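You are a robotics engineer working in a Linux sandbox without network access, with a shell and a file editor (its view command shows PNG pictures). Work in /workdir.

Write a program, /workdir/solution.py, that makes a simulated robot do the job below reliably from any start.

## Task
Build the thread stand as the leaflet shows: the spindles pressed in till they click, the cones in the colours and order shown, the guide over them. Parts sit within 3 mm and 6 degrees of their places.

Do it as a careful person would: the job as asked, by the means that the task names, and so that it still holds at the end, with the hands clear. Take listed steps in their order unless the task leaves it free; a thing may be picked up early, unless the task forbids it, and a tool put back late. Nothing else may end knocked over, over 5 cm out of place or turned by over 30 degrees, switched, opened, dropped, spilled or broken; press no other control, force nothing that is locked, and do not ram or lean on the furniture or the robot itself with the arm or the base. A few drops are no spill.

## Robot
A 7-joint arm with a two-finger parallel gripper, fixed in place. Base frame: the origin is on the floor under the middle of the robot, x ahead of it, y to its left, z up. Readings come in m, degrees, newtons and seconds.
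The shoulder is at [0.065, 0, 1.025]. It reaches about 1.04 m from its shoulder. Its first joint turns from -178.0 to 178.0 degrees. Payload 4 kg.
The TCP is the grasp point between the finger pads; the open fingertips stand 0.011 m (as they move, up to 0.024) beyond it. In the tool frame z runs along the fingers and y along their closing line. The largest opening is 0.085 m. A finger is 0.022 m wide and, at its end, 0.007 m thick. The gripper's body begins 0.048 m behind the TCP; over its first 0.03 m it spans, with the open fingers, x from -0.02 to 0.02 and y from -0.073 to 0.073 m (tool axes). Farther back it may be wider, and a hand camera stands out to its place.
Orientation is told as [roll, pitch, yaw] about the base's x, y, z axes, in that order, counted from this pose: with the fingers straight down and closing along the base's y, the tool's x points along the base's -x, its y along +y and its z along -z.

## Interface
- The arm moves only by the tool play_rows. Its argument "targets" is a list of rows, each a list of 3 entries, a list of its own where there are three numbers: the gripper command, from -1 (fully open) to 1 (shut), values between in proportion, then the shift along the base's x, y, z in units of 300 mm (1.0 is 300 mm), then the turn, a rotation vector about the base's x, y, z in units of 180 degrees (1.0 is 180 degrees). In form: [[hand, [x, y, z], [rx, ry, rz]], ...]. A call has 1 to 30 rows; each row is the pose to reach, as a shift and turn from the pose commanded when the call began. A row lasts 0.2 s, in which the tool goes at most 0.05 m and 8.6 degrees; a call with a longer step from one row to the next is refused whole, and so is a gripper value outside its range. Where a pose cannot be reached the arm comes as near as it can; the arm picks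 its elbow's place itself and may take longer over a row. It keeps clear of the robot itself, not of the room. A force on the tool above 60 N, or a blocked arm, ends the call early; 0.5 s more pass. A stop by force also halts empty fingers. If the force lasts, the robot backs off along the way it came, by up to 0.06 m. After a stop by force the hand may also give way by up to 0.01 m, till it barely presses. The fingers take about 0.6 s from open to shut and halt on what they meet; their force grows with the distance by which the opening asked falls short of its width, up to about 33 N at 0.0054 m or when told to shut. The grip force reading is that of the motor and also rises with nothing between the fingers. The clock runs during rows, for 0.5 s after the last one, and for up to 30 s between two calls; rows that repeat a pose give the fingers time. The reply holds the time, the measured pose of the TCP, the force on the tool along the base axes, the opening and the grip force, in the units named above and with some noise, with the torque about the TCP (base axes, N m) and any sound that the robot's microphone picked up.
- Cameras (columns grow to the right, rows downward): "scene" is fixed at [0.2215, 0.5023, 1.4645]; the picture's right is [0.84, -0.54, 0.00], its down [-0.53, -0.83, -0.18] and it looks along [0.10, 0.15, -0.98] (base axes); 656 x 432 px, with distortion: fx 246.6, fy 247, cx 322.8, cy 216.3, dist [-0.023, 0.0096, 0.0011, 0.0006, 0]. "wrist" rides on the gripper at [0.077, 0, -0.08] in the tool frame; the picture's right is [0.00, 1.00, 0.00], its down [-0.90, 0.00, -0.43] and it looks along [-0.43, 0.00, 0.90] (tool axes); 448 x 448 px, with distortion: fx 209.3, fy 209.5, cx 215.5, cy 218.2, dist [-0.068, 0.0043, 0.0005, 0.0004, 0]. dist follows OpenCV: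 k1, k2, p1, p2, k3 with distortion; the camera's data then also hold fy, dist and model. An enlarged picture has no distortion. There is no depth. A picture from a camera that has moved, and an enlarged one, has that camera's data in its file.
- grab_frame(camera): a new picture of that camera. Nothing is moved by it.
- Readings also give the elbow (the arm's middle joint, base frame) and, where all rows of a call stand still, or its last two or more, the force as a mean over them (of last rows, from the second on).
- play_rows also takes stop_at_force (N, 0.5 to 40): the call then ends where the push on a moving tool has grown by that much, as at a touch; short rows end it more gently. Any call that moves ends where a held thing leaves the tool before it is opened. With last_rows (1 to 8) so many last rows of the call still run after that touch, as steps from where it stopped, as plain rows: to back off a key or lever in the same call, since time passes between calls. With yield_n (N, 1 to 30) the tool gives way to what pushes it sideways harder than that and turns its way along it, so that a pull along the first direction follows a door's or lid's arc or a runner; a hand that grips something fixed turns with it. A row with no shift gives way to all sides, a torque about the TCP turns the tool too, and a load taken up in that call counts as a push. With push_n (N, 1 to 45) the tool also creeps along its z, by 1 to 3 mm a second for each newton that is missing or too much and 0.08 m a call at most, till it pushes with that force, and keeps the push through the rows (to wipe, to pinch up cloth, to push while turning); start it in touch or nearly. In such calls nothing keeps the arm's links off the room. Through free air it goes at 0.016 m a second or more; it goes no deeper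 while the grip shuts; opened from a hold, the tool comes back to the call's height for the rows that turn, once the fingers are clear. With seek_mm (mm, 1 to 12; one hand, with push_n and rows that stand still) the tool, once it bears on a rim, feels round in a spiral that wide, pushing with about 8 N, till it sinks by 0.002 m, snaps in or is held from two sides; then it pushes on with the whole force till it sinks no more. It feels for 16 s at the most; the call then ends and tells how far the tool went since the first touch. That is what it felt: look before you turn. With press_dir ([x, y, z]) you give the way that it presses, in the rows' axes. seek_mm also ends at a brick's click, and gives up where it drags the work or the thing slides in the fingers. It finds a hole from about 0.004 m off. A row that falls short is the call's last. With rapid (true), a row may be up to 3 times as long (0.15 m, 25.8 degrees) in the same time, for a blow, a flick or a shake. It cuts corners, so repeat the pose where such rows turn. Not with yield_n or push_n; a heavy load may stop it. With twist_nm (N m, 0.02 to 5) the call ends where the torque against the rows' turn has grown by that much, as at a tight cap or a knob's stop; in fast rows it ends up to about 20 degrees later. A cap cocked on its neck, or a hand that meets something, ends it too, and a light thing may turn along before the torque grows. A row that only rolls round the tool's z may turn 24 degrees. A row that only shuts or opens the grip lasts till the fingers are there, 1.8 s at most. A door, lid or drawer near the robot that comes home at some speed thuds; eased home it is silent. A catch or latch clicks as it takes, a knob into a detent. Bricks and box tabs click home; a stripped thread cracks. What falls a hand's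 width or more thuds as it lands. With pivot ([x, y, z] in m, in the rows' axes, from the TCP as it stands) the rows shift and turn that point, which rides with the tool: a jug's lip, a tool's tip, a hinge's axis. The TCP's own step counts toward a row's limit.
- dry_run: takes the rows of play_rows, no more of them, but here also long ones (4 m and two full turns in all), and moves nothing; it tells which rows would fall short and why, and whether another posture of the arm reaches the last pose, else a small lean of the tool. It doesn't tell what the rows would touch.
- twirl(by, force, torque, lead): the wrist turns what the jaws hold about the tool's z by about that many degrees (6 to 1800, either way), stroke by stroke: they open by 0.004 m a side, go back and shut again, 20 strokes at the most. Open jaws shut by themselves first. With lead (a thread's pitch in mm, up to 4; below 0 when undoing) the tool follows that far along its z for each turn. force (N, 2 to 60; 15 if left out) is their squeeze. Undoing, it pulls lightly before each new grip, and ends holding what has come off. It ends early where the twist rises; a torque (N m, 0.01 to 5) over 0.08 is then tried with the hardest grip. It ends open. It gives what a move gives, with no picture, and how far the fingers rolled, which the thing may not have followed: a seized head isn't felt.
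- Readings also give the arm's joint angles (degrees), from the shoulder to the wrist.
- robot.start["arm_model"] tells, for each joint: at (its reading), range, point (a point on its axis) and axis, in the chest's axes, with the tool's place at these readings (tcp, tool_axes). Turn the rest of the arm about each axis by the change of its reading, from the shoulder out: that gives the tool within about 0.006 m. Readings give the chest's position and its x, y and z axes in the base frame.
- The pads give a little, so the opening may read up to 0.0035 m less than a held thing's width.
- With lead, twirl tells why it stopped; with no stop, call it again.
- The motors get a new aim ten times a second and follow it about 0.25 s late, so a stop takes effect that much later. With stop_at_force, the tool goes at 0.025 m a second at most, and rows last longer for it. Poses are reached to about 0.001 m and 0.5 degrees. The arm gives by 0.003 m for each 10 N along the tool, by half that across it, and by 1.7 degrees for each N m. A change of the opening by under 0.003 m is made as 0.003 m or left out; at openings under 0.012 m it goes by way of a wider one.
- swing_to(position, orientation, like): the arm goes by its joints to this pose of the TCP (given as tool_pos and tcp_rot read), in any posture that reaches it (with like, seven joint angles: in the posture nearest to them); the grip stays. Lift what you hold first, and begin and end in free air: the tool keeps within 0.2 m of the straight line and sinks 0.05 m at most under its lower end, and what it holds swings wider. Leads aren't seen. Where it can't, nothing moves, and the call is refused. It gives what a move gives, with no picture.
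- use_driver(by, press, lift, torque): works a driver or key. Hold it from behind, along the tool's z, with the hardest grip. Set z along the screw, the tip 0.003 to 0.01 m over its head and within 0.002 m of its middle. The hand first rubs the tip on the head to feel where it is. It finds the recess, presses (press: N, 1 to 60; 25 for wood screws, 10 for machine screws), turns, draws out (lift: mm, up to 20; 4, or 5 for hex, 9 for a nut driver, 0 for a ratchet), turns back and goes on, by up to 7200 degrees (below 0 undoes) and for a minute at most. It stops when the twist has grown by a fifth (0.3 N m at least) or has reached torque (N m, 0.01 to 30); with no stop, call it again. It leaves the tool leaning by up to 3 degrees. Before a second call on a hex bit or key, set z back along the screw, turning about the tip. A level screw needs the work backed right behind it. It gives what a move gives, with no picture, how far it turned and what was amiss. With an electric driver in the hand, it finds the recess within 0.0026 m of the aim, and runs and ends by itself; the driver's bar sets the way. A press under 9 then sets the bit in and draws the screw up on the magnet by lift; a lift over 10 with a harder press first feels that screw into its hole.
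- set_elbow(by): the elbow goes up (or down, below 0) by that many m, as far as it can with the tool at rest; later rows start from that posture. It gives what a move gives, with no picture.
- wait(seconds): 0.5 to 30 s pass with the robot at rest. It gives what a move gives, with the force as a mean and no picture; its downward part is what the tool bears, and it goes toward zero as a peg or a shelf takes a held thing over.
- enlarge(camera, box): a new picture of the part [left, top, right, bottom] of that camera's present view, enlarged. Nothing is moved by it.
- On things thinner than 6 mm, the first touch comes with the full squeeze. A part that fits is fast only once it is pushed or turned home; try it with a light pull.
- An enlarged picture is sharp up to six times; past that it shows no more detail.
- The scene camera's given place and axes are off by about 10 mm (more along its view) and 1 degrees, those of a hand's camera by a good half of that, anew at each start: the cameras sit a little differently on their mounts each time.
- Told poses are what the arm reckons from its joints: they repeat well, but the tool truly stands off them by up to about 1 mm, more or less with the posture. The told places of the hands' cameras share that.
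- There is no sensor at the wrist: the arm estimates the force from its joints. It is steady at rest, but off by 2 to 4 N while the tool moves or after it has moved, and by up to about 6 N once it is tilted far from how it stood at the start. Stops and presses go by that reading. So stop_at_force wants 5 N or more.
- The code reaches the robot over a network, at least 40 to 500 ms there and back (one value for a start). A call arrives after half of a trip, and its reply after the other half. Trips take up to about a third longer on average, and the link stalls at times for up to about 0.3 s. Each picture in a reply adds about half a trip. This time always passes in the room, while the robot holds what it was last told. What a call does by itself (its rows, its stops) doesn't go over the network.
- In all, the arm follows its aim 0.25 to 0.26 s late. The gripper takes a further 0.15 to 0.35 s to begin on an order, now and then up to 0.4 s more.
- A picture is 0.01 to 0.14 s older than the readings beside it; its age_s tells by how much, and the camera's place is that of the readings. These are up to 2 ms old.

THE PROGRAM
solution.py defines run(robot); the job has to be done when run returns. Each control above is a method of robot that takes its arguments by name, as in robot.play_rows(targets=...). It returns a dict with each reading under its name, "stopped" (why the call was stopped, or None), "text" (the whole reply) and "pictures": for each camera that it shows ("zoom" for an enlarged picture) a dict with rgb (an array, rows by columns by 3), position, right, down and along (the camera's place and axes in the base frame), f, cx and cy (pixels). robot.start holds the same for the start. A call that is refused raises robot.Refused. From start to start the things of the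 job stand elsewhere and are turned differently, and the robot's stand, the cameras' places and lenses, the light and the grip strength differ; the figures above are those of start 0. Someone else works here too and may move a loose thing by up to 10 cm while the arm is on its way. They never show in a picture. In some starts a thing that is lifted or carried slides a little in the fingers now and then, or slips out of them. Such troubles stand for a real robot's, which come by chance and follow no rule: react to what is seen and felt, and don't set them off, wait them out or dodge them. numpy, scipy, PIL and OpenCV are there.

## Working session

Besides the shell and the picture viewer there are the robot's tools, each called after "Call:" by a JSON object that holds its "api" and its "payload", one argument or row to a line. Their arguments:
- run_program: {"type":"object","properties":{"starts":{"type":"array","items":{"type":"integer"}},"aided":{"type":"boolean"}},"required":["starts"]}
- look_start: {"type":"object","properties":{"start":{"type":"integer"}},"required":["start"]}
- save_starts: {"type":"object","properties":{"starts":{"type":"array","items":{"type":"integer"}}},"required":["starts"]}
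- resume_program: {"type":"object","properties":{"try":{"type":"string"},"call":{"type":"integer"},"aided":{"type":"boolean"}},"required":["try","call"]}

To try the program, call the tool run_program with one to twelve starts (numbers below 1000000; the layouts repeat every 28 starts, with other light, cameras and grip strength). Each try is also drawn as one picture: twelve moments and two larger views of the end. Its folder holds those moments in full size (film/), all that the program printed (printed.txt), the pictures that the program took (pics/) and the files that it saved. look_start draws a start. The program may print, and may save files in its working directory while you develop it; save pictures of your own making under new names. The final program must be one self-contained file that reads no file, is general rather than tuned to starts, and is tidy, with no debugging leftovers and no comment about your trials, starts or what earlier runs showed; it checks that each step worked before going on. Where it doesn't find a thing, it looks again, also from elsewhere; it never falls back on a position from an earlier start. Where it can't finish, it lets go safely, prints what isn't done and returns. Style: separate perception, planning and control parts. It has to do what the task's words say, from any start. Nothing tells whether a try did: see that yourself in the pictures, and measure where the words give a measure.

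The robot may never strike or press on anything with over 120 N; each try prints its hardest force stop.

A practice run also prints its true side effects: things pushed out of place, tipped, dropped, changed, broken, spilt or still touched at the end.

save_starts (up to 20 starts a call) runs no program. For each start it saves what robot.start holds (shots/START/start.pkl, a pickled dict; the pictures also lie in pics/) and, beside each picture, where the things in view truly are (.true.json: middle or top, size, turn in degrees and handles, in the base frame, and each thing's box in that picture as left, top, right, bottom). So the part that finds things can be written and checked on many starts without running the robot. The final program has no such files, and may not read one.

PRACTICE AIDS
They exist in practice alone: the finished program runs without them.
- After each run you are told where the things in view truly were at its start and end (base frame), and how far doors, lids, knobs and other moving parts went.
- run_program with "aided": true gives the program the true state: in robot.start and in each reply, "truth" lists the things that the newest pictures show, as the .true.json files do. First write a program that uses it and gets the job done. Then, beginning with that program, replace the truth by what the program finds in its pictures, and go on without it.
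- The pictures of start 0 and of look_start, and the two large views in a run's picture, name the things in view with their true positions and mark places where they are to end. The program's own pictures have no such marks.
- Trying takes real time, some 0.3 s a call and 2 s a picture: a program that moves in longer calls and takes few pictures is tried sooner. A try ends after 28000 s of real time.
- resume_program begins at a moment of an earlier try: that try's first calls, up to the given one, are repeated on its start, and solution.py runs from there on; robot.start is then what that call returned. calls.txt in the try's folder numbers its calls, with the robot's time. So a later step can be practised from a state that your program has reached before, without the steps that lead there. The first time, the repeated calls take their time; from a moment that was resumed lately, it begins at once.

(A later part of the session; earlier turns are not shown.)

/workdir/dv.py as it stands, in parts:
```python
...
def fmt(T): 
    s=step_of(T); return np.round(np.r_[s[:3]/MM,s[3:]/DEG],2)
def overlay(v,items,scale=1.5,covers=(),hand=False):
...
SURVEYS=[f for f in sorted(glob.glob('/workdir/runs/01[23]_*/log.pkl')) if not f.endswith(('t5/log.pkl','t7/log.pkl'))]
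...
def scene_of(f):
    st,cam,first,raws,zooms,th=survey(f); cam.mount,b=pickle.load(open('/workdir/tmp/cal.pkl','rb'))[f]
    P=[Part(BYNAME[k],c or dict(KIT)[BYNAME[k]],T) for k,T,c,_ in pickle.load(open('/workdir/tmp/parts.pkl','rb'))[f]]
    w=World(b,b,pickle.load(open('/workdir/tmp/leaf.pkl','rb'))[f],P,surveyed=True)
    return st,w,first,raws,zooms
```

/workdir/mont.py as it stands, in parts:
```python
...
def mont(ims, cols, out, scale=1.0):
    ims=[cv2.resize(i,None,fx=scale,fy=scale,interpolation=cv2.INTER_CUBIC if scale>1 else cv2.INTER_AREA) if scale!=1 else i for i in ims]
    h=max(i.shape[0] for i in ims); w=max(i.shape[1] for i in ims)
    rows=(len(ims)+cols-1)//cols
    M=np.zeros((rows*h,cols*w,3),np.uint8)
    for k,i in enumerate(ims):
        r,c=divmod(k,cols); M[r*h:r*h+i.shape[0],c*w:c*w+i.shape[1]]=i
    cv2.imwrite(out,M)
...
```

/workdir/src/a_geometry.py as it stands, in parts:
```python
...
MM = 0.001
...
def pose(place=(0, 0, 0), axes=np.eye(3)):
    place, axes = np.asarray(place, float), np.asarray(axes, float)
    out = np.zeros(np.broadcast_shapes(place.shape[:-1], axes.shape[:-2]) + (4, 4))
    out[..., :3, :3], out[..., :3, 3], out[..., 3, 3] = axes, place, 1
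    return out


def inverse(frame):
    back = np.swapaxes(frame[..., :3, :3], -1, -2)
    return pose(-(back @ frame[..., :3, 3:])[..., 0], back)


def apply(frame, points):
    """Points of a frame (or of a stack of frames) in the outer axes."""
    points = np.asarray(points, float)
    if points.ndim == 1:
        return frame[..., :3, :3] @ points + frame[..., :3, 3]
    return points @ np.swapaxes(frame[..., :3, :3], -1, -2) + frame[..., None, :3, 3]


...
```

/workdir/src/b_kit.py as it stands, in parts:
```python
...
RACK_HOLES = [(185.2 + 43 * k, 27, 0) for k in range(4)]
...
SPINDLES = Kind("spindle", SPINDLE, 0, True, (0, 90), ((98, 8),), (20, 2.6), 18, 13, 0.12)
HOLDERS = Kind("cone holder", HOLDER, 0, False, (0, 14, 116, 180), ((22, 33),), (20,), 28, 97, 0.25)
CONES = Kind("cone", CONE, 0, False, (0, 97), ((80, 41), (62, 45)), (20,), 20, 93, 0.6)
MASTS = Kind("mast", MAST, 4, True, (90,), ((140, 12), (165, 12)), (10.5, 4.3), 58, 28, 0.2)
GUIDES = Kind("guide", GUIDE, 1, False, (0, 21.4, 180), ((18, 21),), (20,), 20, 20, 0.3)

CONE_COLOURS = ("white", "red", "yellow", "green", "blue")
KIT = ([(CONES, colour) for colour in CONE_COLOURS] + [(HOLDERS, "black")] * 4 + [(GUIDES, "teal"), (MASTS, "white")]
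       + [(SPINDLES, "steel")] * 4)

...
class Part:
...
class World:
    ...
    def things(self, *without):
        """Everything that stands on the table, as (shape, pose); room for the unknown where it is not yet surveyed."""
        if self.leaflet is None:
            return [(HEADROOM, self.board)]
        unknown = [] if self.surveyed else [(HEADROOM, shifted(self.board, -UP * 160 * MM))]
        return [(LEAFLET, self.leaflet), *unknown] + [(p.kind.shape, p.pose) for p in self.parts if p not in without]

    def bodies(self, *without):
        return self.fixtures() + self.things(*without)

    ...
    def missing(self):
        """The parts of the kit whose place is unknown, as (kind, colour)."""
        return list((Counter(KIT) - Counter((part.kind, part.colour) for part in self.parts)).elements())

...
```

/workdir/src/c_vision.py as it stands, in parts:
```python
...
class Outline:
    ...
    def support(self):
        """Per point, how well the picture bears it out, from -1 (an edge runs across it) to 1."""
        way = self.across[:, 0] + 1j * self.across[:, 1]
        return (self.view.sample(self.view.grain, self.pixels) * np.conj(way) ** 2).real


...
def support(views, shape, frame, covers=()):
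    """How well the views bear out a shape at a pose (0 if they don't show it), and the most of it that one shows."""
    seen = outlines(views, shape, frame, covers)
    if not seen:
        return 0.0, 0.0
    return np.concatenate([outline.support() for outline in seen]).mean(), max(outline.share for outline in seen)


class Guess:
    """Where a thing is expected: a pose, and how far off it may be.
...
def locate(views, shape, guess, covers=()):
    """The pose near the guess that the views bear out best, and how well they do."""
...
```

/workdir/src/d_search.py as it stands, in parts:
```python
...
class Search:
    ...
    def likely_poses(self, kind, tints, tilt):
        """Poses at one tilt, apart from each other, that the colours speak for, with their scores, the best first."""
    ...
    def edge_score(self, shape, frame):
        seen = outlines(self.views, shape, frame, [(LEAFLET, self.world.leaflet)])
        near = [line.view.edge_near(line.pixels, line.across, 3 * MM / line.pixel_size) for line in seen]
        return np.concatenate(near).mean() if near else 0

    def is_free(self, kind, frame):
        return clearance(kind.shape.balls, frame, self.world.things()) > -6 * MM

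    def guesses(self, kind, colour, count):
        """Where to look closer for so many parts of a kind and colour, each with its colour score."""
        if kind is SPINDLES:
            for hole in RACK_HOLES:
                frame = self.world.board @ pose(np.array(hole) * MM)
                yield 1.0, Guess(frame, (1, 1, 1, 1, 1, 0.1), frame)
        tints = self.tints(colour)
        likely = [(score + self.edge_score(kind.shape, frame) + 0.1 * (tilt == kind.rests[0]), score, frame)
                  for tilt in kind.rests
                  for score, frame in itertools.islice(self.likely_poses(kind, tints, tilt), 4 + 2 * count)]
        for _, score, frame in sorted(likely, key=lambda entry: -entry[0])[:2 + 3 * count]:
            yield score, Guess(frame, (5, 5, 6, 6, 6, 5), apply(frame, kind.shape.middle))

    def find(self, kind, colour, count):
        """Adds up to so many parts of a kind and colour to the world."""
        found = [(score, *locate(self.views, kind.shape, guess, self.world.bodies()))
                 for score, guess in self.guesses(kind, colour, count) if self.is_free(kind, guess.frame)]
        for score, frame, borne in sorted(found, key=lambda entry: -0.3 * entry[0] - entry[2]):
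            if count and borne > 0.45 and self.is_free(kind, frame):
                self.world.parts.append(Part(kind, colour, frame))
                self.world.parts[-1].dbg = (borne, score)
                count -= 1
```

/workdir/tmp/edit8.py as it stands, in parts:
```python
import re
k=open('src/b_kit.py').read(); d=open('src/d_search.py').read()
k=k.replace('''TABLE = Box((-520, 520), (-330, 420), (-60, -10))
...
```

```bash
cd /workdir && cat src/e_planning.py
```

```text
from d_search import *  # LINK

# ======================================================================================================
# Planning
# ======================================================================================================

DOWNWARD = np.diag([1.0, -1.0, -1.0])    # tool axes with the fingers down and the camera toward +x
ROW_SHIFT, ROW_TURN = 46 * MM, 8 * DEG   # longest step of a row
HOVER = 70 * MM                          # how far the hand stands back along its fingers to look at a part
GAP = 12 * MM                            # room kept in transit
OPEN_TO_TAKE, OPEN_TO_LEAVE = 20, 13     # opening beyond a part's width, mm


class Kinematics:
    """The arm's joints, after the model that the robot gives."""

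    def __init__(self, start):
        model = start["arm_model"]
        chest = pose(start["chest position"], np.transpose(start["chest axes"]))
        self.zero, self.limits = np.radians(model["at"]), np.radians(model["range"])
        self.limits[3, 0] += 10 * DEG
        self.points, self.axes = apply(chest, model["point"]), unit(np.array(model["axis"]) @ chest[:3, :3].T)
        self.tool = chest @ pose(model["tcp"], np.transpose(model["tool_axes"]))
        self.shoulder = self.points[1]
        self.upper, self.fore, self.hand = np.linalg.norm(
            np.diff([*self.points[1::2], self.tool[:3, 3]], axis=0), axis=1)

    def forward(self, joints):
        """The tool's pose, and a point and the direction of each joint's axis."""
        turns = turn(self.axes * (joints - self.zero)[:, None])
        steps = pose(self.points - (turns @ self.points[..., None])[..., 0], turns)
        links = np.array(list(itertools.accumulate(steps, np.matmul)))
        points, axes = (links[:, :3, :3] @ np.stack([self.points, self.axes])[..., None])[..., 0]
        return links[-1] @ self.tool, points + links[:, :3, 3], axes

    def toward(self, joints, target):
        """The least change of the joints that brings the tool to a nearby target, to first order."""
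        tool, points, axes = self.forward(joints)
        rates = np.c_[np.cross(axes, tool[:3, 3] - points), 0.3 * axes].T
        error = np.r_[target[:3, 3] - tool[:3, 3], 0.3 * turn_between(tool, target)]
        return rates.T @ np.linalg.solve(rates @ rates.T + 1e-5 * np.eye(6), error)

    def follow(self, joints, tools):
        """The joints along closely spaced tool poses; None if they come near a limit or have to swerve."""
        path = []
        for tool in tools:
            step = self.toward(joints, tool)
            joints = joints + step
            joints = joints + self.toward(joints, tool)
            room = np.minimum(joints - self.limits[:, 0], self.limits[:, 1] - joints)
            if room.min() < 6 * DEG or np.abs(step).max() > 28 * DEG:
                return None
            path.append(joints)

    def posture(self, tool):
        """Joints for a tool pose with the elbow high, as the arm comes to it from straight ahead."""
        way = tool[:3, 3] - self.shoulder
        joints = np.r_[np.arctan2(way[1], way[0]), np.radians([15, 0, 95, 0, 50, 0])]
        path = self.follow(joints, self.sweep([self.forward(joints)[0], tool]))
        return None if path is None else path[-1]

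    def links(self, joints):
        """Balls (x, y, z, radius) along the forearm and the upper arm's lower end."""
        points = self.forward(joints)[1]
        return np.c_[points[3] + (points[5] - points[3]) * np.linspace(0, 1, 6)[:, None], np.full(6, 60 * MM)]

    def bearing(self, tools):
        """Tool poses as place, lean of the fingers from straight down (x, y), and the camera's heading, unwrapped
        such that a blend of two bearings never rolls the camera past the robot, where the last joint ends."""
        way = tools[..., :3, 2]
        lean = unit(np.cross(-UP, way)) * angle_between(-UP, way)[..., None]
        front = (turn(-lean) @ tools[..., :3, :1])[..., 0]
        out = tools[..., :3, 3] - self.shoulder
        outward = np.arctan2(out[..., 1], out[..., 0])
        roll = (np.arctan2(front[..., 1], front[..., 0]) - outward + np.pi) % (2 * np.pi) - np.pi
        return np.concatenate([tools[..., :3, 3], lean[..., :2], (outward + roll)[..., None]], axis=-1), roll

    def sweep(self, stops, eased=False, pace=1.0):
        """Tool poses, a row apart, through the given ones (the first left out); eased ones start and end gently."""
        poses = []
        for a, b in itertools.pairwise(self.bearing(np.array(stops))[0]):
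            rows = max(np.linalg.norm((b - a)[:3]) / (ROW_SHIFT * pace), np.linalg.norm((b - a)[3:]) / ROW_TURN)
            count = int(np.ceil(1.5 * rows + 0.6 if eased else rows + 1e-6))
            shares = np.arange(1, count + 1)[:, None] / count
            mix = a + (b - a) * (shares ** 2 * (3 - 2 * shares) if eased else shares)
            poses.append(pose(mix[:, :3], turn(mix[:, 3:] * (1, 1, 0)) @ turn(mix[:, 3:] * UP) @ DOWNWARD))
        return np.concatenate(poses)

    def strain(self, tools):
        """How awkward tool poses are for the arm: about 0 at ease, 1 and more near its limits, infinite beyond."""
        ray = tools[..., :3, 3] - self.hand * tools[..., :3, 2] - self.shoulder
        reach = np.linalg.norm(ray, axis=-1)
        dip = np.arccos(np.clip((self.fore ** 2 + reach ** 2 - self.upper ** 2) / (2 * self.fore * reach), -1, 1))
        forearm = (turn(unit(np.cross(UP, ray)) * dip[..., None]) @ ray[..., None])[..., 0]
        bend, roll = angle_between(forearm, tools[..., :3, 2]), np.abs(self.bearing(tools)[1])
        full = self.upper + self.fore
        shares = np.stack([(reach - 0.88 * full) / (0.105 * full), (0.40 - reach) / 0.12, (bend / DEG - 80) / 30,
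                           (0.30 - np.hypot(ray[..., 0], ray[..., 1])) / 0.14, (roll / DEG - 60) / 108])
        cost = 1.5 * (np.maximum(shares, 0) ** 2).sum(0) + np.maximum(1 - bend / (25 * DEG), 0) + 0.1 * roll
        return np.where(shares.max(0) < 1, cost, np.inf)


@dataclass
class Load:
    """What moves with the tool: the hand at an opening (mm), and perhaps a part at a pose in the tool's frame."""
    width: float
    part: Part = None
    held: np.ndarray = None

    @property
    def balls(self):
        balls = hand_shape(int(round(self.width))).balls
        if self.part is None:
            return balls
        carried = self.part.kind.shape.balls
        return np.vstack([balls, np.c_[apply(self.held, carried[:, :3]), carried[:, 3]]])


@dataclass
class Grip:
    """A way to hold a part: the tool's pose in the part's frame, the part's width there (mm), and a demerit."""
    tool: np.ndarray
    width: float
    cost: float = 0.0


@lru_cache(maxsize=None)
def grips_for(kind):
    """All grips in which nothing but the pads touches the part, the best first."""
    grips = []
    tilts = kind.tilt + np.r_[-180:-20:12, -18:19:6, 28:120:10]
    for (rank, (height, width)), tilt, bite in itertools.product(enumerate(kind.holds), tilts * DEG, kind.bites):
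        sine, cosine = max(abs(np.sin(tilt)), 1e-6), abs(np.cos(tilt))
        overlap = min(12, (bite - 11 * cosine) / sine)
        if abs(tilt) > 130 * DEG or bite < 8 * sine * cosine or overlap < -9 or (overlap == 12 and bite < 12):
            continue
        axes = turn(-EY * tilt) @ DOWNWARD
        tool = turn_about_z(90 * DEG) @ raised(pose(UP * height * MM, axes), (overlap - fingertip(width)) * MM)
        if clearance(hand_shape(width + 4).balls, tool, [(kind.shape, np.eye(4))]) > 0.4 * MM:
            awkward = abs(tilt / DEG - kind.tilt) / 25 + (tilt < -10 * DEG)
            grips.append(Grip(tool, width, awkward + 0.7 * rank + 3 * (bite < max(kind.bites))))
    return sorted(grips, key=lambda grip: grip.cost)


def likenesses(kind, either_end=False):
    """The turns in its own frame after which a part looks the same."""
    count = kind.turns or 24
    turns = turn_about_z(np.arange(count) * 2 * np.pi / count)
    if either_end and kind.reversible:
        return np.concatenate([turns, pose(2 * kind.shape.middle, turn(EX * np.pi)) @ turns])
    return turns


class Planner:
    """Chooses grips, viewpoints and ways for the arm among the known things."""

    def __init__(self, kinematics, world):
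        self.arm, self.world = kinematics, world
        column = Shape(lathe([(-1000, 130), (60, 130)]))
        self.robot_body = [(column, pose(kinematics.shoulder * (0, 0, 1)))]

    def route(self, joints, start, goal, load):
        """A free way from one tool pose to another, as its stops and the joints at its end; None if there is none."""
        bodies = self.world.bodies(load.part) + self.robot_body
        balls = load.balls
        at_ends = min(clearance(balls, np.array([start, goal]), bodies).min() - 1.5 * MM, GAP)
        cruise = self.world.board[2, 3] + (55 if load.part else 130) * MM
        far = np.linalg.norm((goal - start)[:2, 3]) > 80 * MM
        for stops in self.detours(start, goal):
            sweeps = [self.arm.sweep(pair, pace=0.35) for pair in itertools.pairwise(stops)]
            level = np.concatenate(sweeps[1:-1] or sweeps)
            if far and len(stops) > 2 and apply(level, balls[:, :3])[..., 2].min() < cruise:
                continue
            if (far and len(stops) == 2) or clearance(balls, level, bodies).min() < (GAP if far else at_ends):
                continue
            if clearance(balls, np.concatenate([sweeps[0], sweeps[-1]]), bodies).min() < at_ends:
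                continue
            path = self.follow(joints, stops)
            if path is not None:
                return stops, path[-1]
        return None

    def detours(self, start, goal):
        """Ways to try: straight, then up, across and down at growing heights, with or without a bend."""
        yield [start, goal]
        bearings = self.arm.bearing(np.array([start, goal]))[0]
        middle = self.arm.sweep([start, goal], pace=0.2)
        middle = middle[len(middle) // 2]
        toward_board = self.world.board[:3, 1] * -70 * MM
        outward = unit((middle[:3, 3] - self.arm.shoulder) * (1, 1, 0)) * 110 * MM
        for rise, bend in sorted(itertools.product(np.r_[0:120:20, 120:330:40] * MM, range(4)),
                                 key=lambda way: way[0] + 70 * MM * (way[1] > 0)):
            level = bearings[:, 2].max() + rise
            over = [shifted(tool, UP * (level - tool[2, 3])) for tool in (start, middle, goal)]
            via = [shifted(over[1], (toward_board, outward, -outward)[bend - 1])] if bend else []
            stops = [start, over[0], *via, over[2], goal]
            if np.isfinite(self.arm.strain(np.array(stops[1:-1]))).all() or rise == 0:
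                yield stops

    def follow(self, joints, stops):
        """The joints along straight moves through the stops, if the arm gets there with its links clear."""
        path = self.arm.follow(joints, self.arm.sweep(stops))
        if path is None:
            return None
        links = np.vstack([self.arm.links(joints) for joints in path[::-2]])
        return path if clearance(links, np.eye(4), self.world.bodies()) > GAP else None

    def viewpoints(self, aim, eye, roll, mount):
        """Tool poses, best first, from which the camera looks at a point from about the given place.

        roll: wished heading of the camera's side of the hand, counted from the way out from the robot.
        mount: the camera's pose in the tool's frame.
        """
        swerves = np.array(list(itertools.product(np.r_[-36:37:12] * DEG, repeat=2)))
        swerves, spins, scales = (np.array(a) for a in zip(*itertools.product(
            swerves, np.arange(18) * 20 * DEG, (1.0, 0.85, 1.15))))
        axes = axes_from(aim - eye, EX) @ turn(np.c_[swerves, 0 * spins]) @ turn(spins[:, None] * UP)
        places = aim - axes[..., 2] * np.linalg.norm(aim - eye) * scales[:, None]
        tools = pose(places, axes @ turn(EX * -13 * DEG)) @ inverse(mount)
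        cost = (self.arm.strain(tools) + (swerves ** 2).sum(1) / (18 * DEG) ** 2 + 5 * np.abs(scales - 1)
                + ((self.arm.bearing(tools)[1] - roll) / (40 * DEG)) ** 2)
        tools = tools[np.argsort(cost)[:min(200, np.isfinite(cost).sum())]]
        if not len(tools):
            return tools
        return tools[clearance(Load(85).balls, tools, self.world.bodies() + self.robot_body) > 1.5 * GAP]

    def stances(self, grip, frames, part, opening, lift):
        """Tool poses that hold a part at the frames by a grip, and a demerit for each (infinite: impossible).

        The hand has to come and go along its fingers at the opening, and to move by `lift` while it holds.
        """
        tools = frames @ grip.tool
        backed = np.stack([raised(tools, -back) for back in np.linspace(0, HOVER, 4)], axis=1)
        lifted = np.stack([shifted(tools, lift * share) for share in (0, 0.15, 0.5, 1)], axis=1)
        cost = np.max([self.arm.strain(poses) for poses in (tools, backed[:, -1], lifted[:, -1])], axis=0)
        for bodies, wanted, weight in ((self.world.fixtures(), 4 * MM, 0.6),
                                       (self.world.things(part) + self.robot_body, 12 * MM, 5.0)):
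            for width, poses in ((grip.width + opening, backed), (grip.width, lifted)):
                open_ = np.flatnonzero(np.isfinite(cost))
                if len(open_):
                    room = clearance(Load(width).balls, poses[open_], bodies, wanted).min(1)
                    cost[open_] += np.where(room > 0.25 * wanted, weight * (1 - room / wanted) ** 2, np.inf)
        return tools, cost

    def takings(self, grip, part, frame):
        frames = frame @ likenesses(part.kind, either_end=True)
        return (frames, *self.stances(grip, frames, part, OPEN_TO_TAKE, UP * 45 * MM))

    def leavings(self, grip, part, frame, entry):
        frames = frame @ likenesses(part.kind)
        return (frames, *self.stances(grip, frames, part, OPEN_TO_LEAVE, UP * (entry + 2 * GAP)))

    def transfers(self, part, start, goal, entry):
        """Ways to take a part at one pose and leave it at another, the best first."""
        found = []
        for grip in grips_for(part.kind):
            if len(found) > 20 and grip.cost > min(way.cost for way in found) + 0.8:
                break
            sources, takes, take_costs = self.takings(grip, part, start)
            if not np.isfinite(take_costs).any():
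                continue
            _, leaves, leave_costs = self.leavings(grip, part, goal, entry)
            for i, k in itertools.product(np.argsort(take_costs)[:4], np.argsort(leave_costs)[:3]):
                swing = np.linalg.norm(np.diff(self.arm.bearing(np.array([takes[i], leaves[k]]))[0][:, 3:], axis=0))
                cost = grip.cost + take_costs[i] + leave_costs[k] + 0.15 * swing
                if np.isfinite(cost):
                    found.append(Transfer(grip, sources[i], takes[i], leaves[k], entry, cost))
        return sorted(found, key=lambda way: way.cost)

    def rehearse(self, joints, tool, part, way):
        """Whether the arm, from these joints, can carry out the whole of a transfer."""
        hover, lifted = raised(way.take, -HOVER), shifted(way.take, UP * 45 * MM)
        coming = self.route(joints, tool, hover, Load(way.grip.width + OPEN_TO_TAKE))
        taking = coming and self.follow(coming[1], [hover, way.take, lifted])
        load = Load(way.grip.width, part, inverse(way.grip.tool))
        return taking is not None and self.delivers(taking[-1], lifted, way.leave, way.entry, load)

    def delivers(self, joints, tool, leave, entry, load):
        above = shifted(leave, UP * (entry + 1.5 * GAP))
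        going = self.route(joints, tool, above, load)
        return going is not None and self.follow(going[1], [above, leave, raised(leave, -HOVER)]) is not None


@dataclass
class Transfer:
    """A grip, the part's pose as the grip has it, the tool poses of taking and leaving, and the last straight travel."""
    grip: Grip
    source: np.ndarray
    take: np.ndarray
    leave: np.ndarray
    entry: float
    cost: float
```

```bash
cd /workdir && cat src/f_control.py src/g_job.py harness.py fake.py dv.py build.py
```

```text
from e_planning import *  # LINK

# ======================================================================================================
# Control
# ======================================================================================================

READ_AXES = np.diag([-1.0, 1.0, -1.0])   # the tool's axes where its orientation reads 0, 0, 0
FULL_WIDTH = 85


class Setback(Exception):
    """A step didn't work out, and can be tried again after a new look."""


class Arm:
    """Moves the tool and the fingers, and keeps the latest readings."""

    def __init__(self, robot):
        self.robot, self.kinematics = robot, Kinematics(robot.start)
        self.note(robot.start)
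        self.aim, self.fingers = self.pose, 1 - 2 * min(self.width / FULL_WIDTH, 1)

    def note(self, reply):
        axes = Rotation.from_euler("xyz", reply["tcp_rot"], degrees=True).as_matrix() @ READ_AXES
        self.pose, self.joints = pose(reply["tool_pos"], axes), np.radians(reply["joint angles"])
        self.width, self.force = reply["width"] / MM, np.array(reply["wrist_force"])
        self.stopped, self.heard = reply["stopped"], str(reply.get("heard") or "")

    def play(self, tools, **options):
        """Runs through tool poses that are a row apart. Returns whether it got to the last one without a stop."""
        for first in range(0, len(tools), 30):
            batch = tools[first:first + 30]
            shifts, turns = (batch[:, :3, 3] - self.aim[:3, 3]) / 0.3, turn_between(self.aim, batch) / np.pi
            rows = [[float(self.fingers), shift.tolist(), turn_.tolist()] for shift, turn_ in zip(shifts, turns)]
            self.note(self.robot.play_rows(targets=rows, **options))
            self.aim = self.pose if self.stopped else batch[-1]
            if self.stopped:
                return False
        return True

    def move(self, stops, pace=1.0):
        """Goes through the stops in free air and comes to rest."""
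        stops = [self.aim, *stops]
        stops = stops[:1] + [b for a, b in itertools.pairwise(stops) if np.abs(a - b).max() > 1e-5]
        tools = self.kinematics.sweep(stops, eased=True, pace=pace) if len(stops) > 1 else np.array(stops)
        arrived = self.play(np.concatenate([tools, tools[-1:]]))
        miss = np.linalg.norm((self.pose - self.aim)[:3, 3])
        if miss > 1.2 * MM or np.linalg.norm(turn_between(self.pose, self.aim)) > 0.5 * DEG:
            self.aim = self.pose
        if not arrived or miss > 10 * MM:
            raise Setback(f"the arm was held up ({self.stopped})")

    def settle_at(self, tool):
        """Brings the measured pose to a nearby one, whatever it differs by from the commanded pose."""
        for _ in range(3):
            self.move([pose(tool[:3, 3] + (self.aim - self.pose)[:3, 3],
                            turn(turn_between(self.pose, tool)) @ self.aim[:3, :3])], pace=0.5)
            if np.linalg.norm((self.pose - tool)[:3, 3]) < 0.3 * MM:
                break

    def feel(self, way, depths, force):
        """Goes straight through the depths along a direction. Returns whether it met nothing on the way."""
        return self.play(shifted(self.aim, np.multiply.outer(depths, way)), stop_at_force=force)

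    def shift(self, by):
        """A short straight step, in touch or not."""
        return self.play(np.array([shifted(self.aim, by)] * 2))

    def open_to(self, width):
        self.fingers = 1 - 2 * min(width / FULL_WIDTH, 1)
        self.play(self.aim[None])

    def shut(self):
        self.fingers = 1
        self.play(np.array([self.aim] * 2))

    def swing(self, tool, joints):
        """Goes by the joints to a pose and a posture."""
        angles = Rotation.from_matrix(tool[:3, :3] @ READ_AXES).as_euler("xyz", degrees=True)
        try:
            self.note(self.robot.swing_to(position=tool[:3, 3].tolist(), orientation=angles.tolist(),
                                          like=np.degrees(joints).tolist()))
        except self.robot.Refused as refusal:
            raise Setback(f"the arm can't change its posture ({refusal})") from refusal
        self.aim = self.pose


class Eyes:
    """Takes pictures with the hand's camera and the fixed one."""

    def __init__(self, robot, arm):
        self.robot, self.arm, self.camera = robot, arm, Camera()
        self.first = View(robot.start["pictures"]["wrist"], self.camera, arm.pose, self.hand())

    @property
    def mount(self):
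        """The hand camera's pose in the tool's frame."""
        return inverse(self.first.tool) @ self.first.pose

    def hand(self):
        return hand_shape(int(round(self.arm.width)))

    def from_pose(self, tool):
        """A stand-in for the view from a tool pose, to tell what it would show."""
        return self.first.carried(tool, self.hand())

    def view(self, reply):
        view = View(*reply["pictures"].values(), self.camera)
        view.tool = view.told @ inverse(self.first.told) @ self.first.tool
        view.covers = [(self.hand(), view.tool)]
        return view

    def look(self):
        return self.view(self.robot.grab_frame(camera="wrist"))

    def look_closely(self, points, detail=0.0):
        """An enlarged picture that holds the points, with pixels no finer than `detail` (m) there."""
        view = self.from_pose(self.arm.pose)
        pixels = np.clip(view.project(points), 0, view.size)
        finest = detail / view.pixel_size(points.mean(0)) * view.size.min()
        side = int(np.clip(max(np.ptp(pixels, axis=0).max() + 24, finest), view.size.min() / 5.5, view.size.min()))
        corner = np.clip((pixels.min(0) + pixels.max(0) - side) / 2, 0, view.size - side).astype(int)
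        return self.view(self.robot.enlarge(camera="wrist", box=[*corner.tolist(), *(corner + side).tolist()]))

    def look_from_above(self):
        return View(self.robot.grab_frame(camera="scene")["pictures"]["scene"], Camera())
from f_control import *  # LINK

# ======================================================================================================
# The job
# ======================================================================================================

# Viewpoints in the base's frame: the point looked at and the camera's place (mm), and the hand's roll (degrees).
FIRST_LOOKS = [((0, -30, 0), (0, -70, 440), 0), ((30, 110, 90), (30, -190, 420), 0)]
SIDE_LOOKS = [((-190, -40, 20), (-270, -70, 340), 60), ((170, -50, 0), (260, -90, 300), -70),
              ((0, -70, 0), (150, -200, 240), 0)]


class Job:
    def __init__(self, robot):
        self.arm = Arm(robot)
        self.eyes = Eyes(robot, self.arm)
        self.world = self.planner = None

    def go_look(self, aim, eye, roll):
        for tool in self.planner.viewpoints(aim, eye, roll, self.eyes.mount)[:12]:
            way = self.planner.route(self.arm.joints, self.arm.aim, tool, Load(self.arm.width))
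            if way:
                self.arm.move(way[0][1:])
                return self.eyes.look()
        return None

    def looks(self, stations):
        for aim, eye, roll in stations:
            view = self.go_look(*apply(self.world.board, np.array([aim, eye]) * MM), roll * DEG)
            if view:
                yield view
import pickle as _pk, time as _tm, traceback as _tb
class Logged:
    def __init__(s,robot):
        s._r=robot; s.start=robot.start; s.Refused=robot.Refused; s.log=[]; s.t0=_tm.time()
    def __getattr__(s,name):
        def call(**kw):
            o=getattr(s._r,name)(**kw); s.log.append((name,kw,o,_tm.time()-s.t0)); return o
        return call
    def save(s): _pk.dump((dict(s.start),s.log),open('log.pkl','wb'))
_run=run
def run(robot):
    r=Logged(robot)
    try: _run(r)
    except Exception: print(_tb.format_exc())
    finally:
        r.save(); print('calls',len(r.log),'real %.0f'%(_tm.time()-r.t0),'sim',max([o.get('time_s',0) for _,_,o,_ in r.log]+[0]))
from dv import *
from g_job import *
class Fake:
    """kinematics only"""
    class Refused(Exception): pass
    def __init__(s,start):
        s.start=start; s.K=Kinematics(start); s.q=np.radians(start['joint angles']); s.aim=s.K.forward(s.q)[0]; s.w=0.085; s.t=0; s.qs=[]
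        s.off=np.array(start['tool_pos'])-s.aim[:3,3]
    def reply(s):
        T=s.K.forward(s.q)[0]
        return dict(tool_pos=T[:3,3]+s.off,tcp_rot=Rotation.from_matrix(T[:3,:3]@READ_AXES).as_euler('xyz',degrees=True),width=s.w,wrist_force=[0,0,0],stopped=None,**{'joint angles':np.degrees(s.q)})
    def play_rows(s,targets,**kw):
        last=s.aim
        for h,d,r in targets:
            T=pose(s.aim[:3,3]+np.array(d)*.3,turn(np.array(r)*np.pi)@s.aim[:3,:3])
            assert np.linalg.norm((T-last)[:3,3])<0.05 and np.linalg.norm(turn_between(last,T))<8.6*DEG,(np.linalg.norm((T-last)[:3,3]),np.linalg.norm(turn_between(last,T))/DEG)
            for _ in range(3): s.q=s.q+s.K.toward(s.q,T)
            s.qs.append(s.q); last=T; s.t+=.2; s.w=0.085*(1-h)/2
        s.aim=last; s.t+=.6
        return s.reply()
    def swing_to(s,position,orientation,like):
        s.t+=np.abs(np.degrees(s.q)-like).max()/20+1; s.q=np.radians(like); s.aim=s.K.forward(s.q)[0]; return s.reply()
    def grab_frame(s,camera): return dict(pictures={camera:s.start['pictures'][camera]})
    def enlarge(s,camera,box): return s.grab_frame(camera)
import sys,pickle,cv2,time,json,numpy as np
from d_search import *
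from mont import mont
np.set_printoptions(suppress=True,linewidth=170,precision=2)
def S(x): return nudge(np.r_[np.array(x[:3])*MM,np.array(x[3:6])*DEG])
def fmt(T): 
    s=step_of(T); return np.round(np.r_[s[:3]/MM,s[3:]/DEG],2)
def overlay(v,items,scale=1.5,covers=(),hand=False):
    im=cv2.resize((255*(v.rgb[...,::-1]/255.)**0.7).astype(np.uint8),None,fx=scale,fy=scale,interpolation=cv2.INTER_CUBIC)
    px=lambda u:tuple(int(x) for x in np.round(((u+.5)*scale-.5)*16))
    for sh,T in items:
        o=Outline(v,sh,T,[c for c in covers if c[1] is not T])
        if len(o.local):
            for u,s in zip(o.pixels,o.support()): cv2.circle(im,px(u),18,(0,255,0) if s>0.4 else (0,0,255),-1,cv2.LINE_AA,4)
    if hand:
        for sh,T in v.covers:
            for p in sh.pieces:
                if isinstance(p,Box):
                    for a,b in p.lines(None):
                        P=apply(T,a+(b-a)*np.linspace(0,1,8)[:,None])
                        if apply(inverse(v.pose),P)[:,2].min()>0.005: cv2.polylines(im,[np.array([px(u) for u in v.project(P)],np.int32)],False,(255,255,0),1,cv2.LINE_AA,4)
    return im
def oldviews(run,idx,cam):
    L=pickle.load(open(f'runs/{run}/log.pkl','rb'))
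    return [View(L[i]['pic'],cam,pose(L[i]['p'],L[i]['R']),hand_shape(round(L[i]['width']*1e3))) for i in idx]
KINDS={'spindle':SPINDLES,'cone holder':HOLDERS,'mast':MASTS,'thread guide':GUIDES}
def kind_of(t):
    return CONES if 'thread cone' in t['name'] else KINDS.get(t['name'])
def true_pose(t,lean=None):
    """upright or lying (approximate)"""
    k=kind_of(t); R=turn(UP*t['yaw']*DEG)
    if t['tilt']>=45: R=R@turn(EX*-t['tilt']*DEG)
    return pose(np.array(t['centre'])-R@k.shape.middle,R)
STARTS=list(range(29))+[34,37,55,56,62]
def truths(s):
    th={}
    for c in ('scene','wrist'):
        for t in json.load(open(f'shots/{s}/pics/000_{c}.true.json'))['things']: th[(t['name'],tuple(t['centre']))]=t
    return list(th.values())
def true_base(th):
    for t in th:
        R=turn(UP*t['yaw']*DEG)
        if 'stand base' in t['name']: return pose([*t['centre'][:2],.75],R)
    for t in th:
        R=turn(UP*t['yaw']*DEG)
        if 'board' in t['name']: return pose([*t['centre'][:2],.75],R)@pose([0,.078,0])
    sp=[t for t in th if t['name']=='spindle']; R=turn(UP*sp[0]['yaw']*DEG)
    return pose([*np.mean([t['centre'] for t in sp],0)[:2],.75],R)@pose([-.2495,-.027,0])
def survey(path):
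    """start, camera, raw views, zoom views, truths"""
    st,L=pickle.load(open(path,'rb')); cam=Camera()
    A=np.diag([-1.,1,-1]); tool=pose(st['tool_pos'],Rotation.from_euler('xyz',st['tcp_rot'],degrees=True).as_matrix()@A)
    first=View(st['pictures']['wrist'],cam,tool,hand_shape(85)); raws=[];zooms=[]; th={}; w=85
    for t in st.get('truth',[]): th[(t['name'],tuple(np.round(t['centre'],2)))]=t
    for n,kw,o,_ in L:
        if 'width' in o: w=round(o['width']*1e3)
        if n in('grab_frame','enlarge') and kw['camera']=='wrist':
            v=View(*o['pictures'].values(),cam); v.tool=v.told@inverse(first.told)@first.tool; v.covers=[(hand_shape(w),v.tool)]
            (raws if n=='grab_frame' else zooms).append(v)
            for t in o.get('truth',[]): th[(t['name'],tuple(np.round(t['centre'],2)))]=t
    return st,cam,first,raws,zooms,list(th.values())
import glob
SURVEYS=[f for f in sorted(glob.glob('/workdir/runs/01[23]_*/log.pkl')) if not f.endswith(('t5/log.pkl','t7/log.pkl'))]
def true_parts(th,views,base):
    """Parts from the truth, polished on the pictures"""
    parts=[]
    for t in th:
        k=kind_of(t)
        if k is None or any(p.kind is k and np.linalg.norm(p.middle-t['centre'])<.01 for p in parts): continue
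        c=np.array(t['centre']); R=turn(UP*t['yaw']*DEG); cands=[]
        if t['tilt']<2: cands=[R]
        elif k is MASTS: cands=[R@turn(EX*90*DEG),R@turn(EY*90*DEG)]
        elif k is GUIDES: cands=[R@turn(EX*t['tilt']*DEG),R@turn(-EX*t['tilt']*DEG)]
        else: cands=[turn(heading(a*DEG)*t['tilt']*DEG) for a in np.arange(0,360,30.)]
        Ts=[pose(c-Q@k.shape.middle,Q) for Q in cands]
        Ts=sorted(Ts,key=lambda T:-support(views,k.shape,T)[0])[:2]
        sp=(1,1,1,.3,.3,.3) if t['tilt']<2 else (1.5,1.5,1.5,3,3,8 if t['tilt']>45 else 2)
        T,s=max([locate(views,k.shape,Guess(T,sp,c)) for T in Ts],key=lambda e:e[1])
        p=Part(k,t['name'].split()[0] if k is CONES else dict(KIT)[k],T); p.s=s; p.tilt=t['tilt']; parts.append(p)
    return parts
BYNAME={k.name:k for k in (SPINDLES,HOLDERS,CONES,MASTS,GUIDES)}
def scene_of(f):
    st,cam,first,raws,zooms,th=survey(f); cam.mount,b=pickle.load(open('/workdir/tmp/cal.pkl','rb'))[f]
    P=[Part(BYNAME[k],c or dict(KIT)[BYNAME[k]],T) for k,T,c,_ in pickle.load(open('/workdir/tmp/parts.pkl','rb'))[f]]
    w=World(b,b,pickle.load(open('/workdir/tmp/leaf.pkl','rb'))[f],P,surveyed=True)
    return st,w,first,raws,zooms
import sys,glob,re
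parts=[open(f).read() for f in sorted(glob.glob('/workdir/src/[a-z]_*.py'))]
text='\n\n'.join(re.sub(r'^from \w+ import \*  # LINK\n\n*','',p,flags=re.M) for p in parts)
for extra in sys.argv[1:]: text+='\n\n'+open(extra).read()
open('/workdir/solution.py','w').write(text); compile(text,'solution.py','exec'); print(len(text.splitlines()),'lines')
```

```bash
cd /workdir && cat tmp/t15.py; ls tmp runs; cat py; cat mont.py; ls runs/013_*/ | head -30; cat tmp/run_*.py | head -80
```

```text
from dv import *
for f in SURVEYS[int(sys.argv[1]):int(sys.argv[2])]:
    st,w0,first,raws,zooms=scene_of(f); t0=time.time()
    lf=find_leaflet(raws,w0.base); first.camera.white=paper_white(raws,lf)
    print(f[14:-8],end='')
    w=World(w0.base,w0.base,lf,surveyed=True); s=Search(raws,w); tt=[]
    for (k,c),n in Counter(KIT).items():
        t0=time.time(); s.find(k,c,n); tt.append(time.time()-t0)
    txt=[]
    for p in w.parts:
        q=min([q for q in w0.parts if q.kind is p.kind and q.colour==p.colour],key=lambda q:np.linalg.norm(q.middle-p.middle))
        ang=angle_between(p.pose[:3,2],q.pose[:3,2])/DEG
        if p.kind.reversible: ang=min(ang,180-ang)
        e=np.linalg.norm(q.middle-p.middle)/MM
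        txt.append('%s%s %.2f/%.2f %.0f,%.0f'%('!!' if e>4 or ang>5 else '',p.colour[:3]+p.kind.name[0],*p.dbg,e,ang))
    print('   ',' | '.join(txt),'MISSING' if w.missing() else '',[(k.name,c) for k,c in w.missing()],'%.0fs'%sum(tt))
runs:
002_start1
004_start0
005_start0
006_start0
008_start0
009_start0
010_start0
011_start0
012_start0
012_start18
012_start22
012_start6
013_start1
013_start10
013_start11
013_start14
013_start2
013_start27
013_start3
013_start4
013_start5
013_start7
013_start8
013_start9
014_start5
014_start7

tmp:
a_geometry_old.py
cal.pkl
cal0.pkl
crop.py
cv_bak.py
edit1.py
edit2.py
edit3.py
edit4.py
edit5.py
edit6.py
edit7.py
edit8.py
g1.py
g2.py
g3.py
k.py
k2.py
leaf.pkl
m1.png
m2.png
m6.png
o1
o2
parts.pkl
run_survey.py
run_x.py
t1.py
t10.py
t11.py
t12.py
t13.py
t14.py
t15.py
t16.py
t17.py
t18.py
t19.py
t2.py
t3.py
t4.py
t5.py
t6.py
t7.py
t8.py
t9.py
v0.png
v5.png
x0.pkl
#!/bin/bash
PYTHONPATH=/workdir:/workdir/src:$PYTHONPATH exec python3 "$@"
import sys, cv2, numpy as np
def mont(ims, cols, out, scale=1.0):
    ims=[cv2.resize(i,None,fx=scale,fy=scale,interpolation=cv2.INTER_CUBIC if scale>1 else cv2.INTER_AREA) if scale!=1 else i for i in ims]
    h=max(i.shape[0] for i in ims); w=max(i.shape[1] for i in ims)
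    rows=(len(ims)+cols-1)//cols
    M=np.zeros((rows*h,cols*w,3),np.uint8)
    for k,i in enumerate(ims):
        r,c=divmod(k,cols); M[r*h:r*h+i.shape[0],c*w:c*w+i.shape[1]]=i
    cv2.imwrite(out,M)
if __name__=='__main__':
    out,cols,scale=sys.argv[1],int(sys.argv[2]),float(sys.argv[3])
    ims=[]
    for f in sys.argv[4:]:
        i=cv2.imread(f); cv2.putText(i,f[-32:],(3,14),0,0.45,(0,255,255),1); ims.append(i)
    mont(ims,cols,out,scale)
runs/013_start1/:
calls.txt
film
film.png
log.pkl
pics
printed.txt
solution.py

runs/013_start10/:
calls.txt
film
film.png
log.pkl
pics
printed.txt
solution.py

runs/013_start11/:
calls.txt
film
film.png
log.pkl
pics
printed.txt
solution.py

runs/013_start14/:
calls.txt
film
def run(robot):
    job=Job(robot)
    base=find_base(View(robot.start['pictures']['scene'],Camera()))
    w=job.world=World(base,base); job.planner=Planner(job.arm.kinematics,w)
    views=list(job.looks(FIRST_LOOKS))
    w.leaflet=base@pose([.03,.088,-.01])
    job.eyes.look_closely(apply(w.leaflet@LEAFLET_FACE,np.array([[-220,0,0],[220,0,0],[220,280,0],[-220,280,0]])*MM))
    job.eyes.look_closely(apply(w.leaflet@LEAFLET_FACE,np.array([[-30,0,0],[240,0,0],[240,140,0],[-30,140,0]])*MM))
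    views+=list(job.looks(SIDE_LOOKS))
    print(len(views),np.degrees(job.arm.joints).round())
def run(robot):
    job=Job(robot); a=job.arm
    def show(tag,o): print(tag,[l for l in o['text'].split('\n') if not l.startswith(('chest','wrist_','grip','width','tcp_rot'))])
    rows=[[-1,[0,0,z/300],[0,0,0]] for z in (14,45,77,92,92)]
    show('dry',robot.dry_run(targets=rows))
    show('dry long',robot.dry_run(targets=[[-1,[0,0,.4],[0,0,0]],[-1,[-.2,.6,.4],[0,0,-.4]],[-1,[-.2,.8,-.5],[0,0,-.4]]]))
    show('slow',robot.play_rows(targets=[[-1,[0,0,z/300],[0,0,0]] for z in range(10,101,10)]))
    o=robot.set_elbow(by=0.2); show('elbow',o); a.note(o); a.aim=a.pose
    T=pose([.3,.4,1.12],turn(UP*50*DEG)@DOWNWARD); q=a.kinematics.posture(T); print(np.degrees(q).round())
    a.swing(T,q); print(np.degrees(a.joints).round(),a.pose[:3,3],robot.log[-1][2]['time_s'])
    T=pose([-.08,.69,1.0],turn(UP*90*DEG)@DOWNWARD); a.move([T]); show('far',robot.log[-1][2])
    T=pose([-.05,.46,1.0],turn(UP*90*DEG)@DOWNWARD); a.move([T]); show('near',robot.log[-1][2])
    o=robot.set_elbow(by=0.2); show('elbow',o); a.note(o); a.aim=a.pose
    o=robot.set_elbow(by=-0.03); show('elbow',o); a.note(o); a.aim=a.pose
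```

View /workdir/start0/pics/000_scene.png

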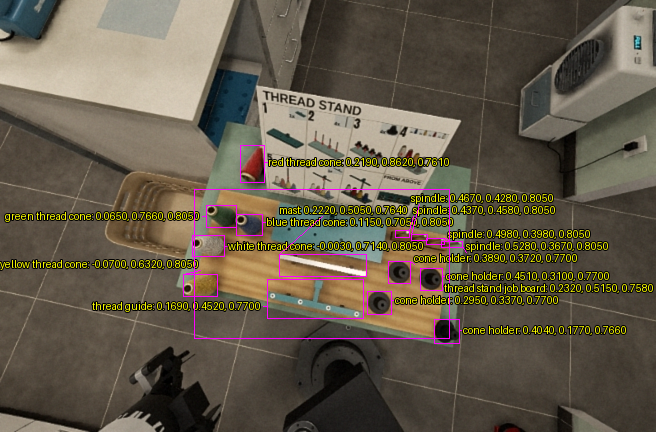

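```bash
cd /workdir && python3 - <<'E'
import re
p='src/d_search.py'; s=open(p).read()
i=s.index("    def guesses(self, kind, colour, count):")
s=s[:i]+'''    def guesses(self, kind, colour, count):
        """Where to look closer for so many parts of a kind and colour, each with its colour score."""
        tints = self.tints(colour)
        likely = [(score + self.edge_score(kind.shape, frame) + 0.1 * (tilt == kind.rests[0]), score, frame)
                  for tilt in kind.rests
                  for score, frame in itertools.islice(self.likely_poses(kind, tints, tilt), 4 + 2 * count)]
        for _, score, frame in sorted(likely, key=lambda entry: -entry[0])[:2 + 3 * count]:
            yield score, Guess(frame, (5, 5, 6, 6, 6, 5), apply(frame, kind.shape.middle))

    def accept(self, kind, colour, guesses):
        """Adds to the world the best of the guesses that the views bear out, as long as such parts are missing."""
        found = [(score, *locate(self.views, kind.shape, guess, self.world.bodies()))
                 for score, guess in guesses if self.is_free(kind, guess.frame)]
        for _, frame, borne in sorted(found, key=lambda entry: -0.3 * entry[0] - entry[2]):
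            shown = support(self.views, kind.shape, frame, self.world.things())[1]
            if (kind, colour) in self.world.missing() and borne > 0.45 and shown > 0.5 and self.is_free(kind, frame):
                self.world.parts.append(Part(kind, colour, frame))

    def find_missing(self):
        if (SPINDLES, "steel") in self.world.missing():
            racked = self.world.board @ pose(np.array(RACK_HOLES) * MM)
            self.accept(SPINDLES, "steel", [(1, Guess(frame, (1, 1, 1, 1, 1, 0.1), frame)) for frame in racked])
        for (kind, colour), count in Counter(self.world.missing()).items():
            self.accept(kind, colour, self.guesses(kind, colour, count))
'''
open(p,'w').write(s)
p='src/b_kit.py'; s=open(p).read()
s=s.replace('''CONE_COLOURS = ("white", "red", "yellow", "green", "blue")
KIT = ([(CONES, colour) for colour in CONE_COLOURS] + [(HOLDERS, "black")] * 4 + [(GUIDES, "teal"), (MASTS, "white")]
       + [(SPINDLES, "steel")] * 4)''','''CONE_COLOURS = ("red", "yellow", "green", "blue", "white")
KIT = [(MASTS, "white"), (GUIDES, "teal"), *[(HOLDERS, "black")] * 4, *((CONES, colour) for colour in CONE_COLOURS),
       *[(SPINDLES, "steel")] * 4]''')
open(p,'w').write(s)
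p='tmp/t15.py'; s=open(p).read()
s=s.replace('''    for (k,c),n in Counter(KIT).items():
        t0=time.time(); s.find(k,c,n); tt.append(time.time()-t0)
''','''    s.find_missing(); tt=[time.time()-t0]
''').replace("*p.dbg","*support(raws,p.kind.shape,p.pose,w.bodies(p))").replace("txt.append(","if e>3 or ang>4: txt.append(")
open(p,'w').write(s)
E
(./py tmp/t15.py 0 7 > tmp/o1 &  ./py tmp/t15.py 7 14 > tmp/o2; wait); cat tmp/o1 tmp/o2
```

```text
012_start0      [] 16s
012_start18      [] 17s
012_start22    grec 0.80/1.00 4,2  [] 16s
012_start6    bluc 0.86/1.00 3,1  [] 17s
013_start1      [] 18s
013_start10      [] 19s
013_start11      [] 18s
013_start14      [] 18s
013_start2      [] 18s
013_start27    blac 0.81/1.00 4,0  [] 18s
013_start3    !!redc 0.82/0.95 6,2  [] 18s
013_start4    blac 0.96/0.02 4,2  [] 18s
013_start8     MISSING [('cone', 'white')] 18s
013_start9      [] 19s
```

```bash
cd /workdir && cat > tmp/t20.py <<'E'
from dv import *
f=[f for f in SURVEYS if sys.argv[1] in f][0]
st,w0,first,raws,zooms=scene_of(f)
print([(p.colour,p.kind.name,fmt(inverse(w0.base)@p.pose)[:3]) for p in w0.parts if p.kind in(CONES,HOLDERS)])
mont([overlay(v,[(p.kind.shape,p.pose) for p in w0.parts],1.0,w0.bodies()) for v in raws],3,'tmp/m1.png')
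E
./py tmp/t20.py start8
```

```text
[('black', 'cone holder', array([ 183.88, -160.4 ,   -1.4 ])), ('white', 'cone', array([-289.17, -176.08,   -1.11])), ('black', 'cone holder', array([ 344.11, -166.76,   -4.49])), ('red', 'cone', array([-210.08,   27.46,   -2.18])), ('black', 'cone holder', array([284.75, -66.14,  -0.75])), ('yellow', 'cone', array([-198.51, -146.37,   -1.39])), ('black', 'cone holder', array([268.74,  83.87,  -4.97])), ('blue', 'cone', array([-210.26,  -67.49,   -1.31])), ('green', 'cone', array([-295.27,  -18.28,   -2.02]))]
```

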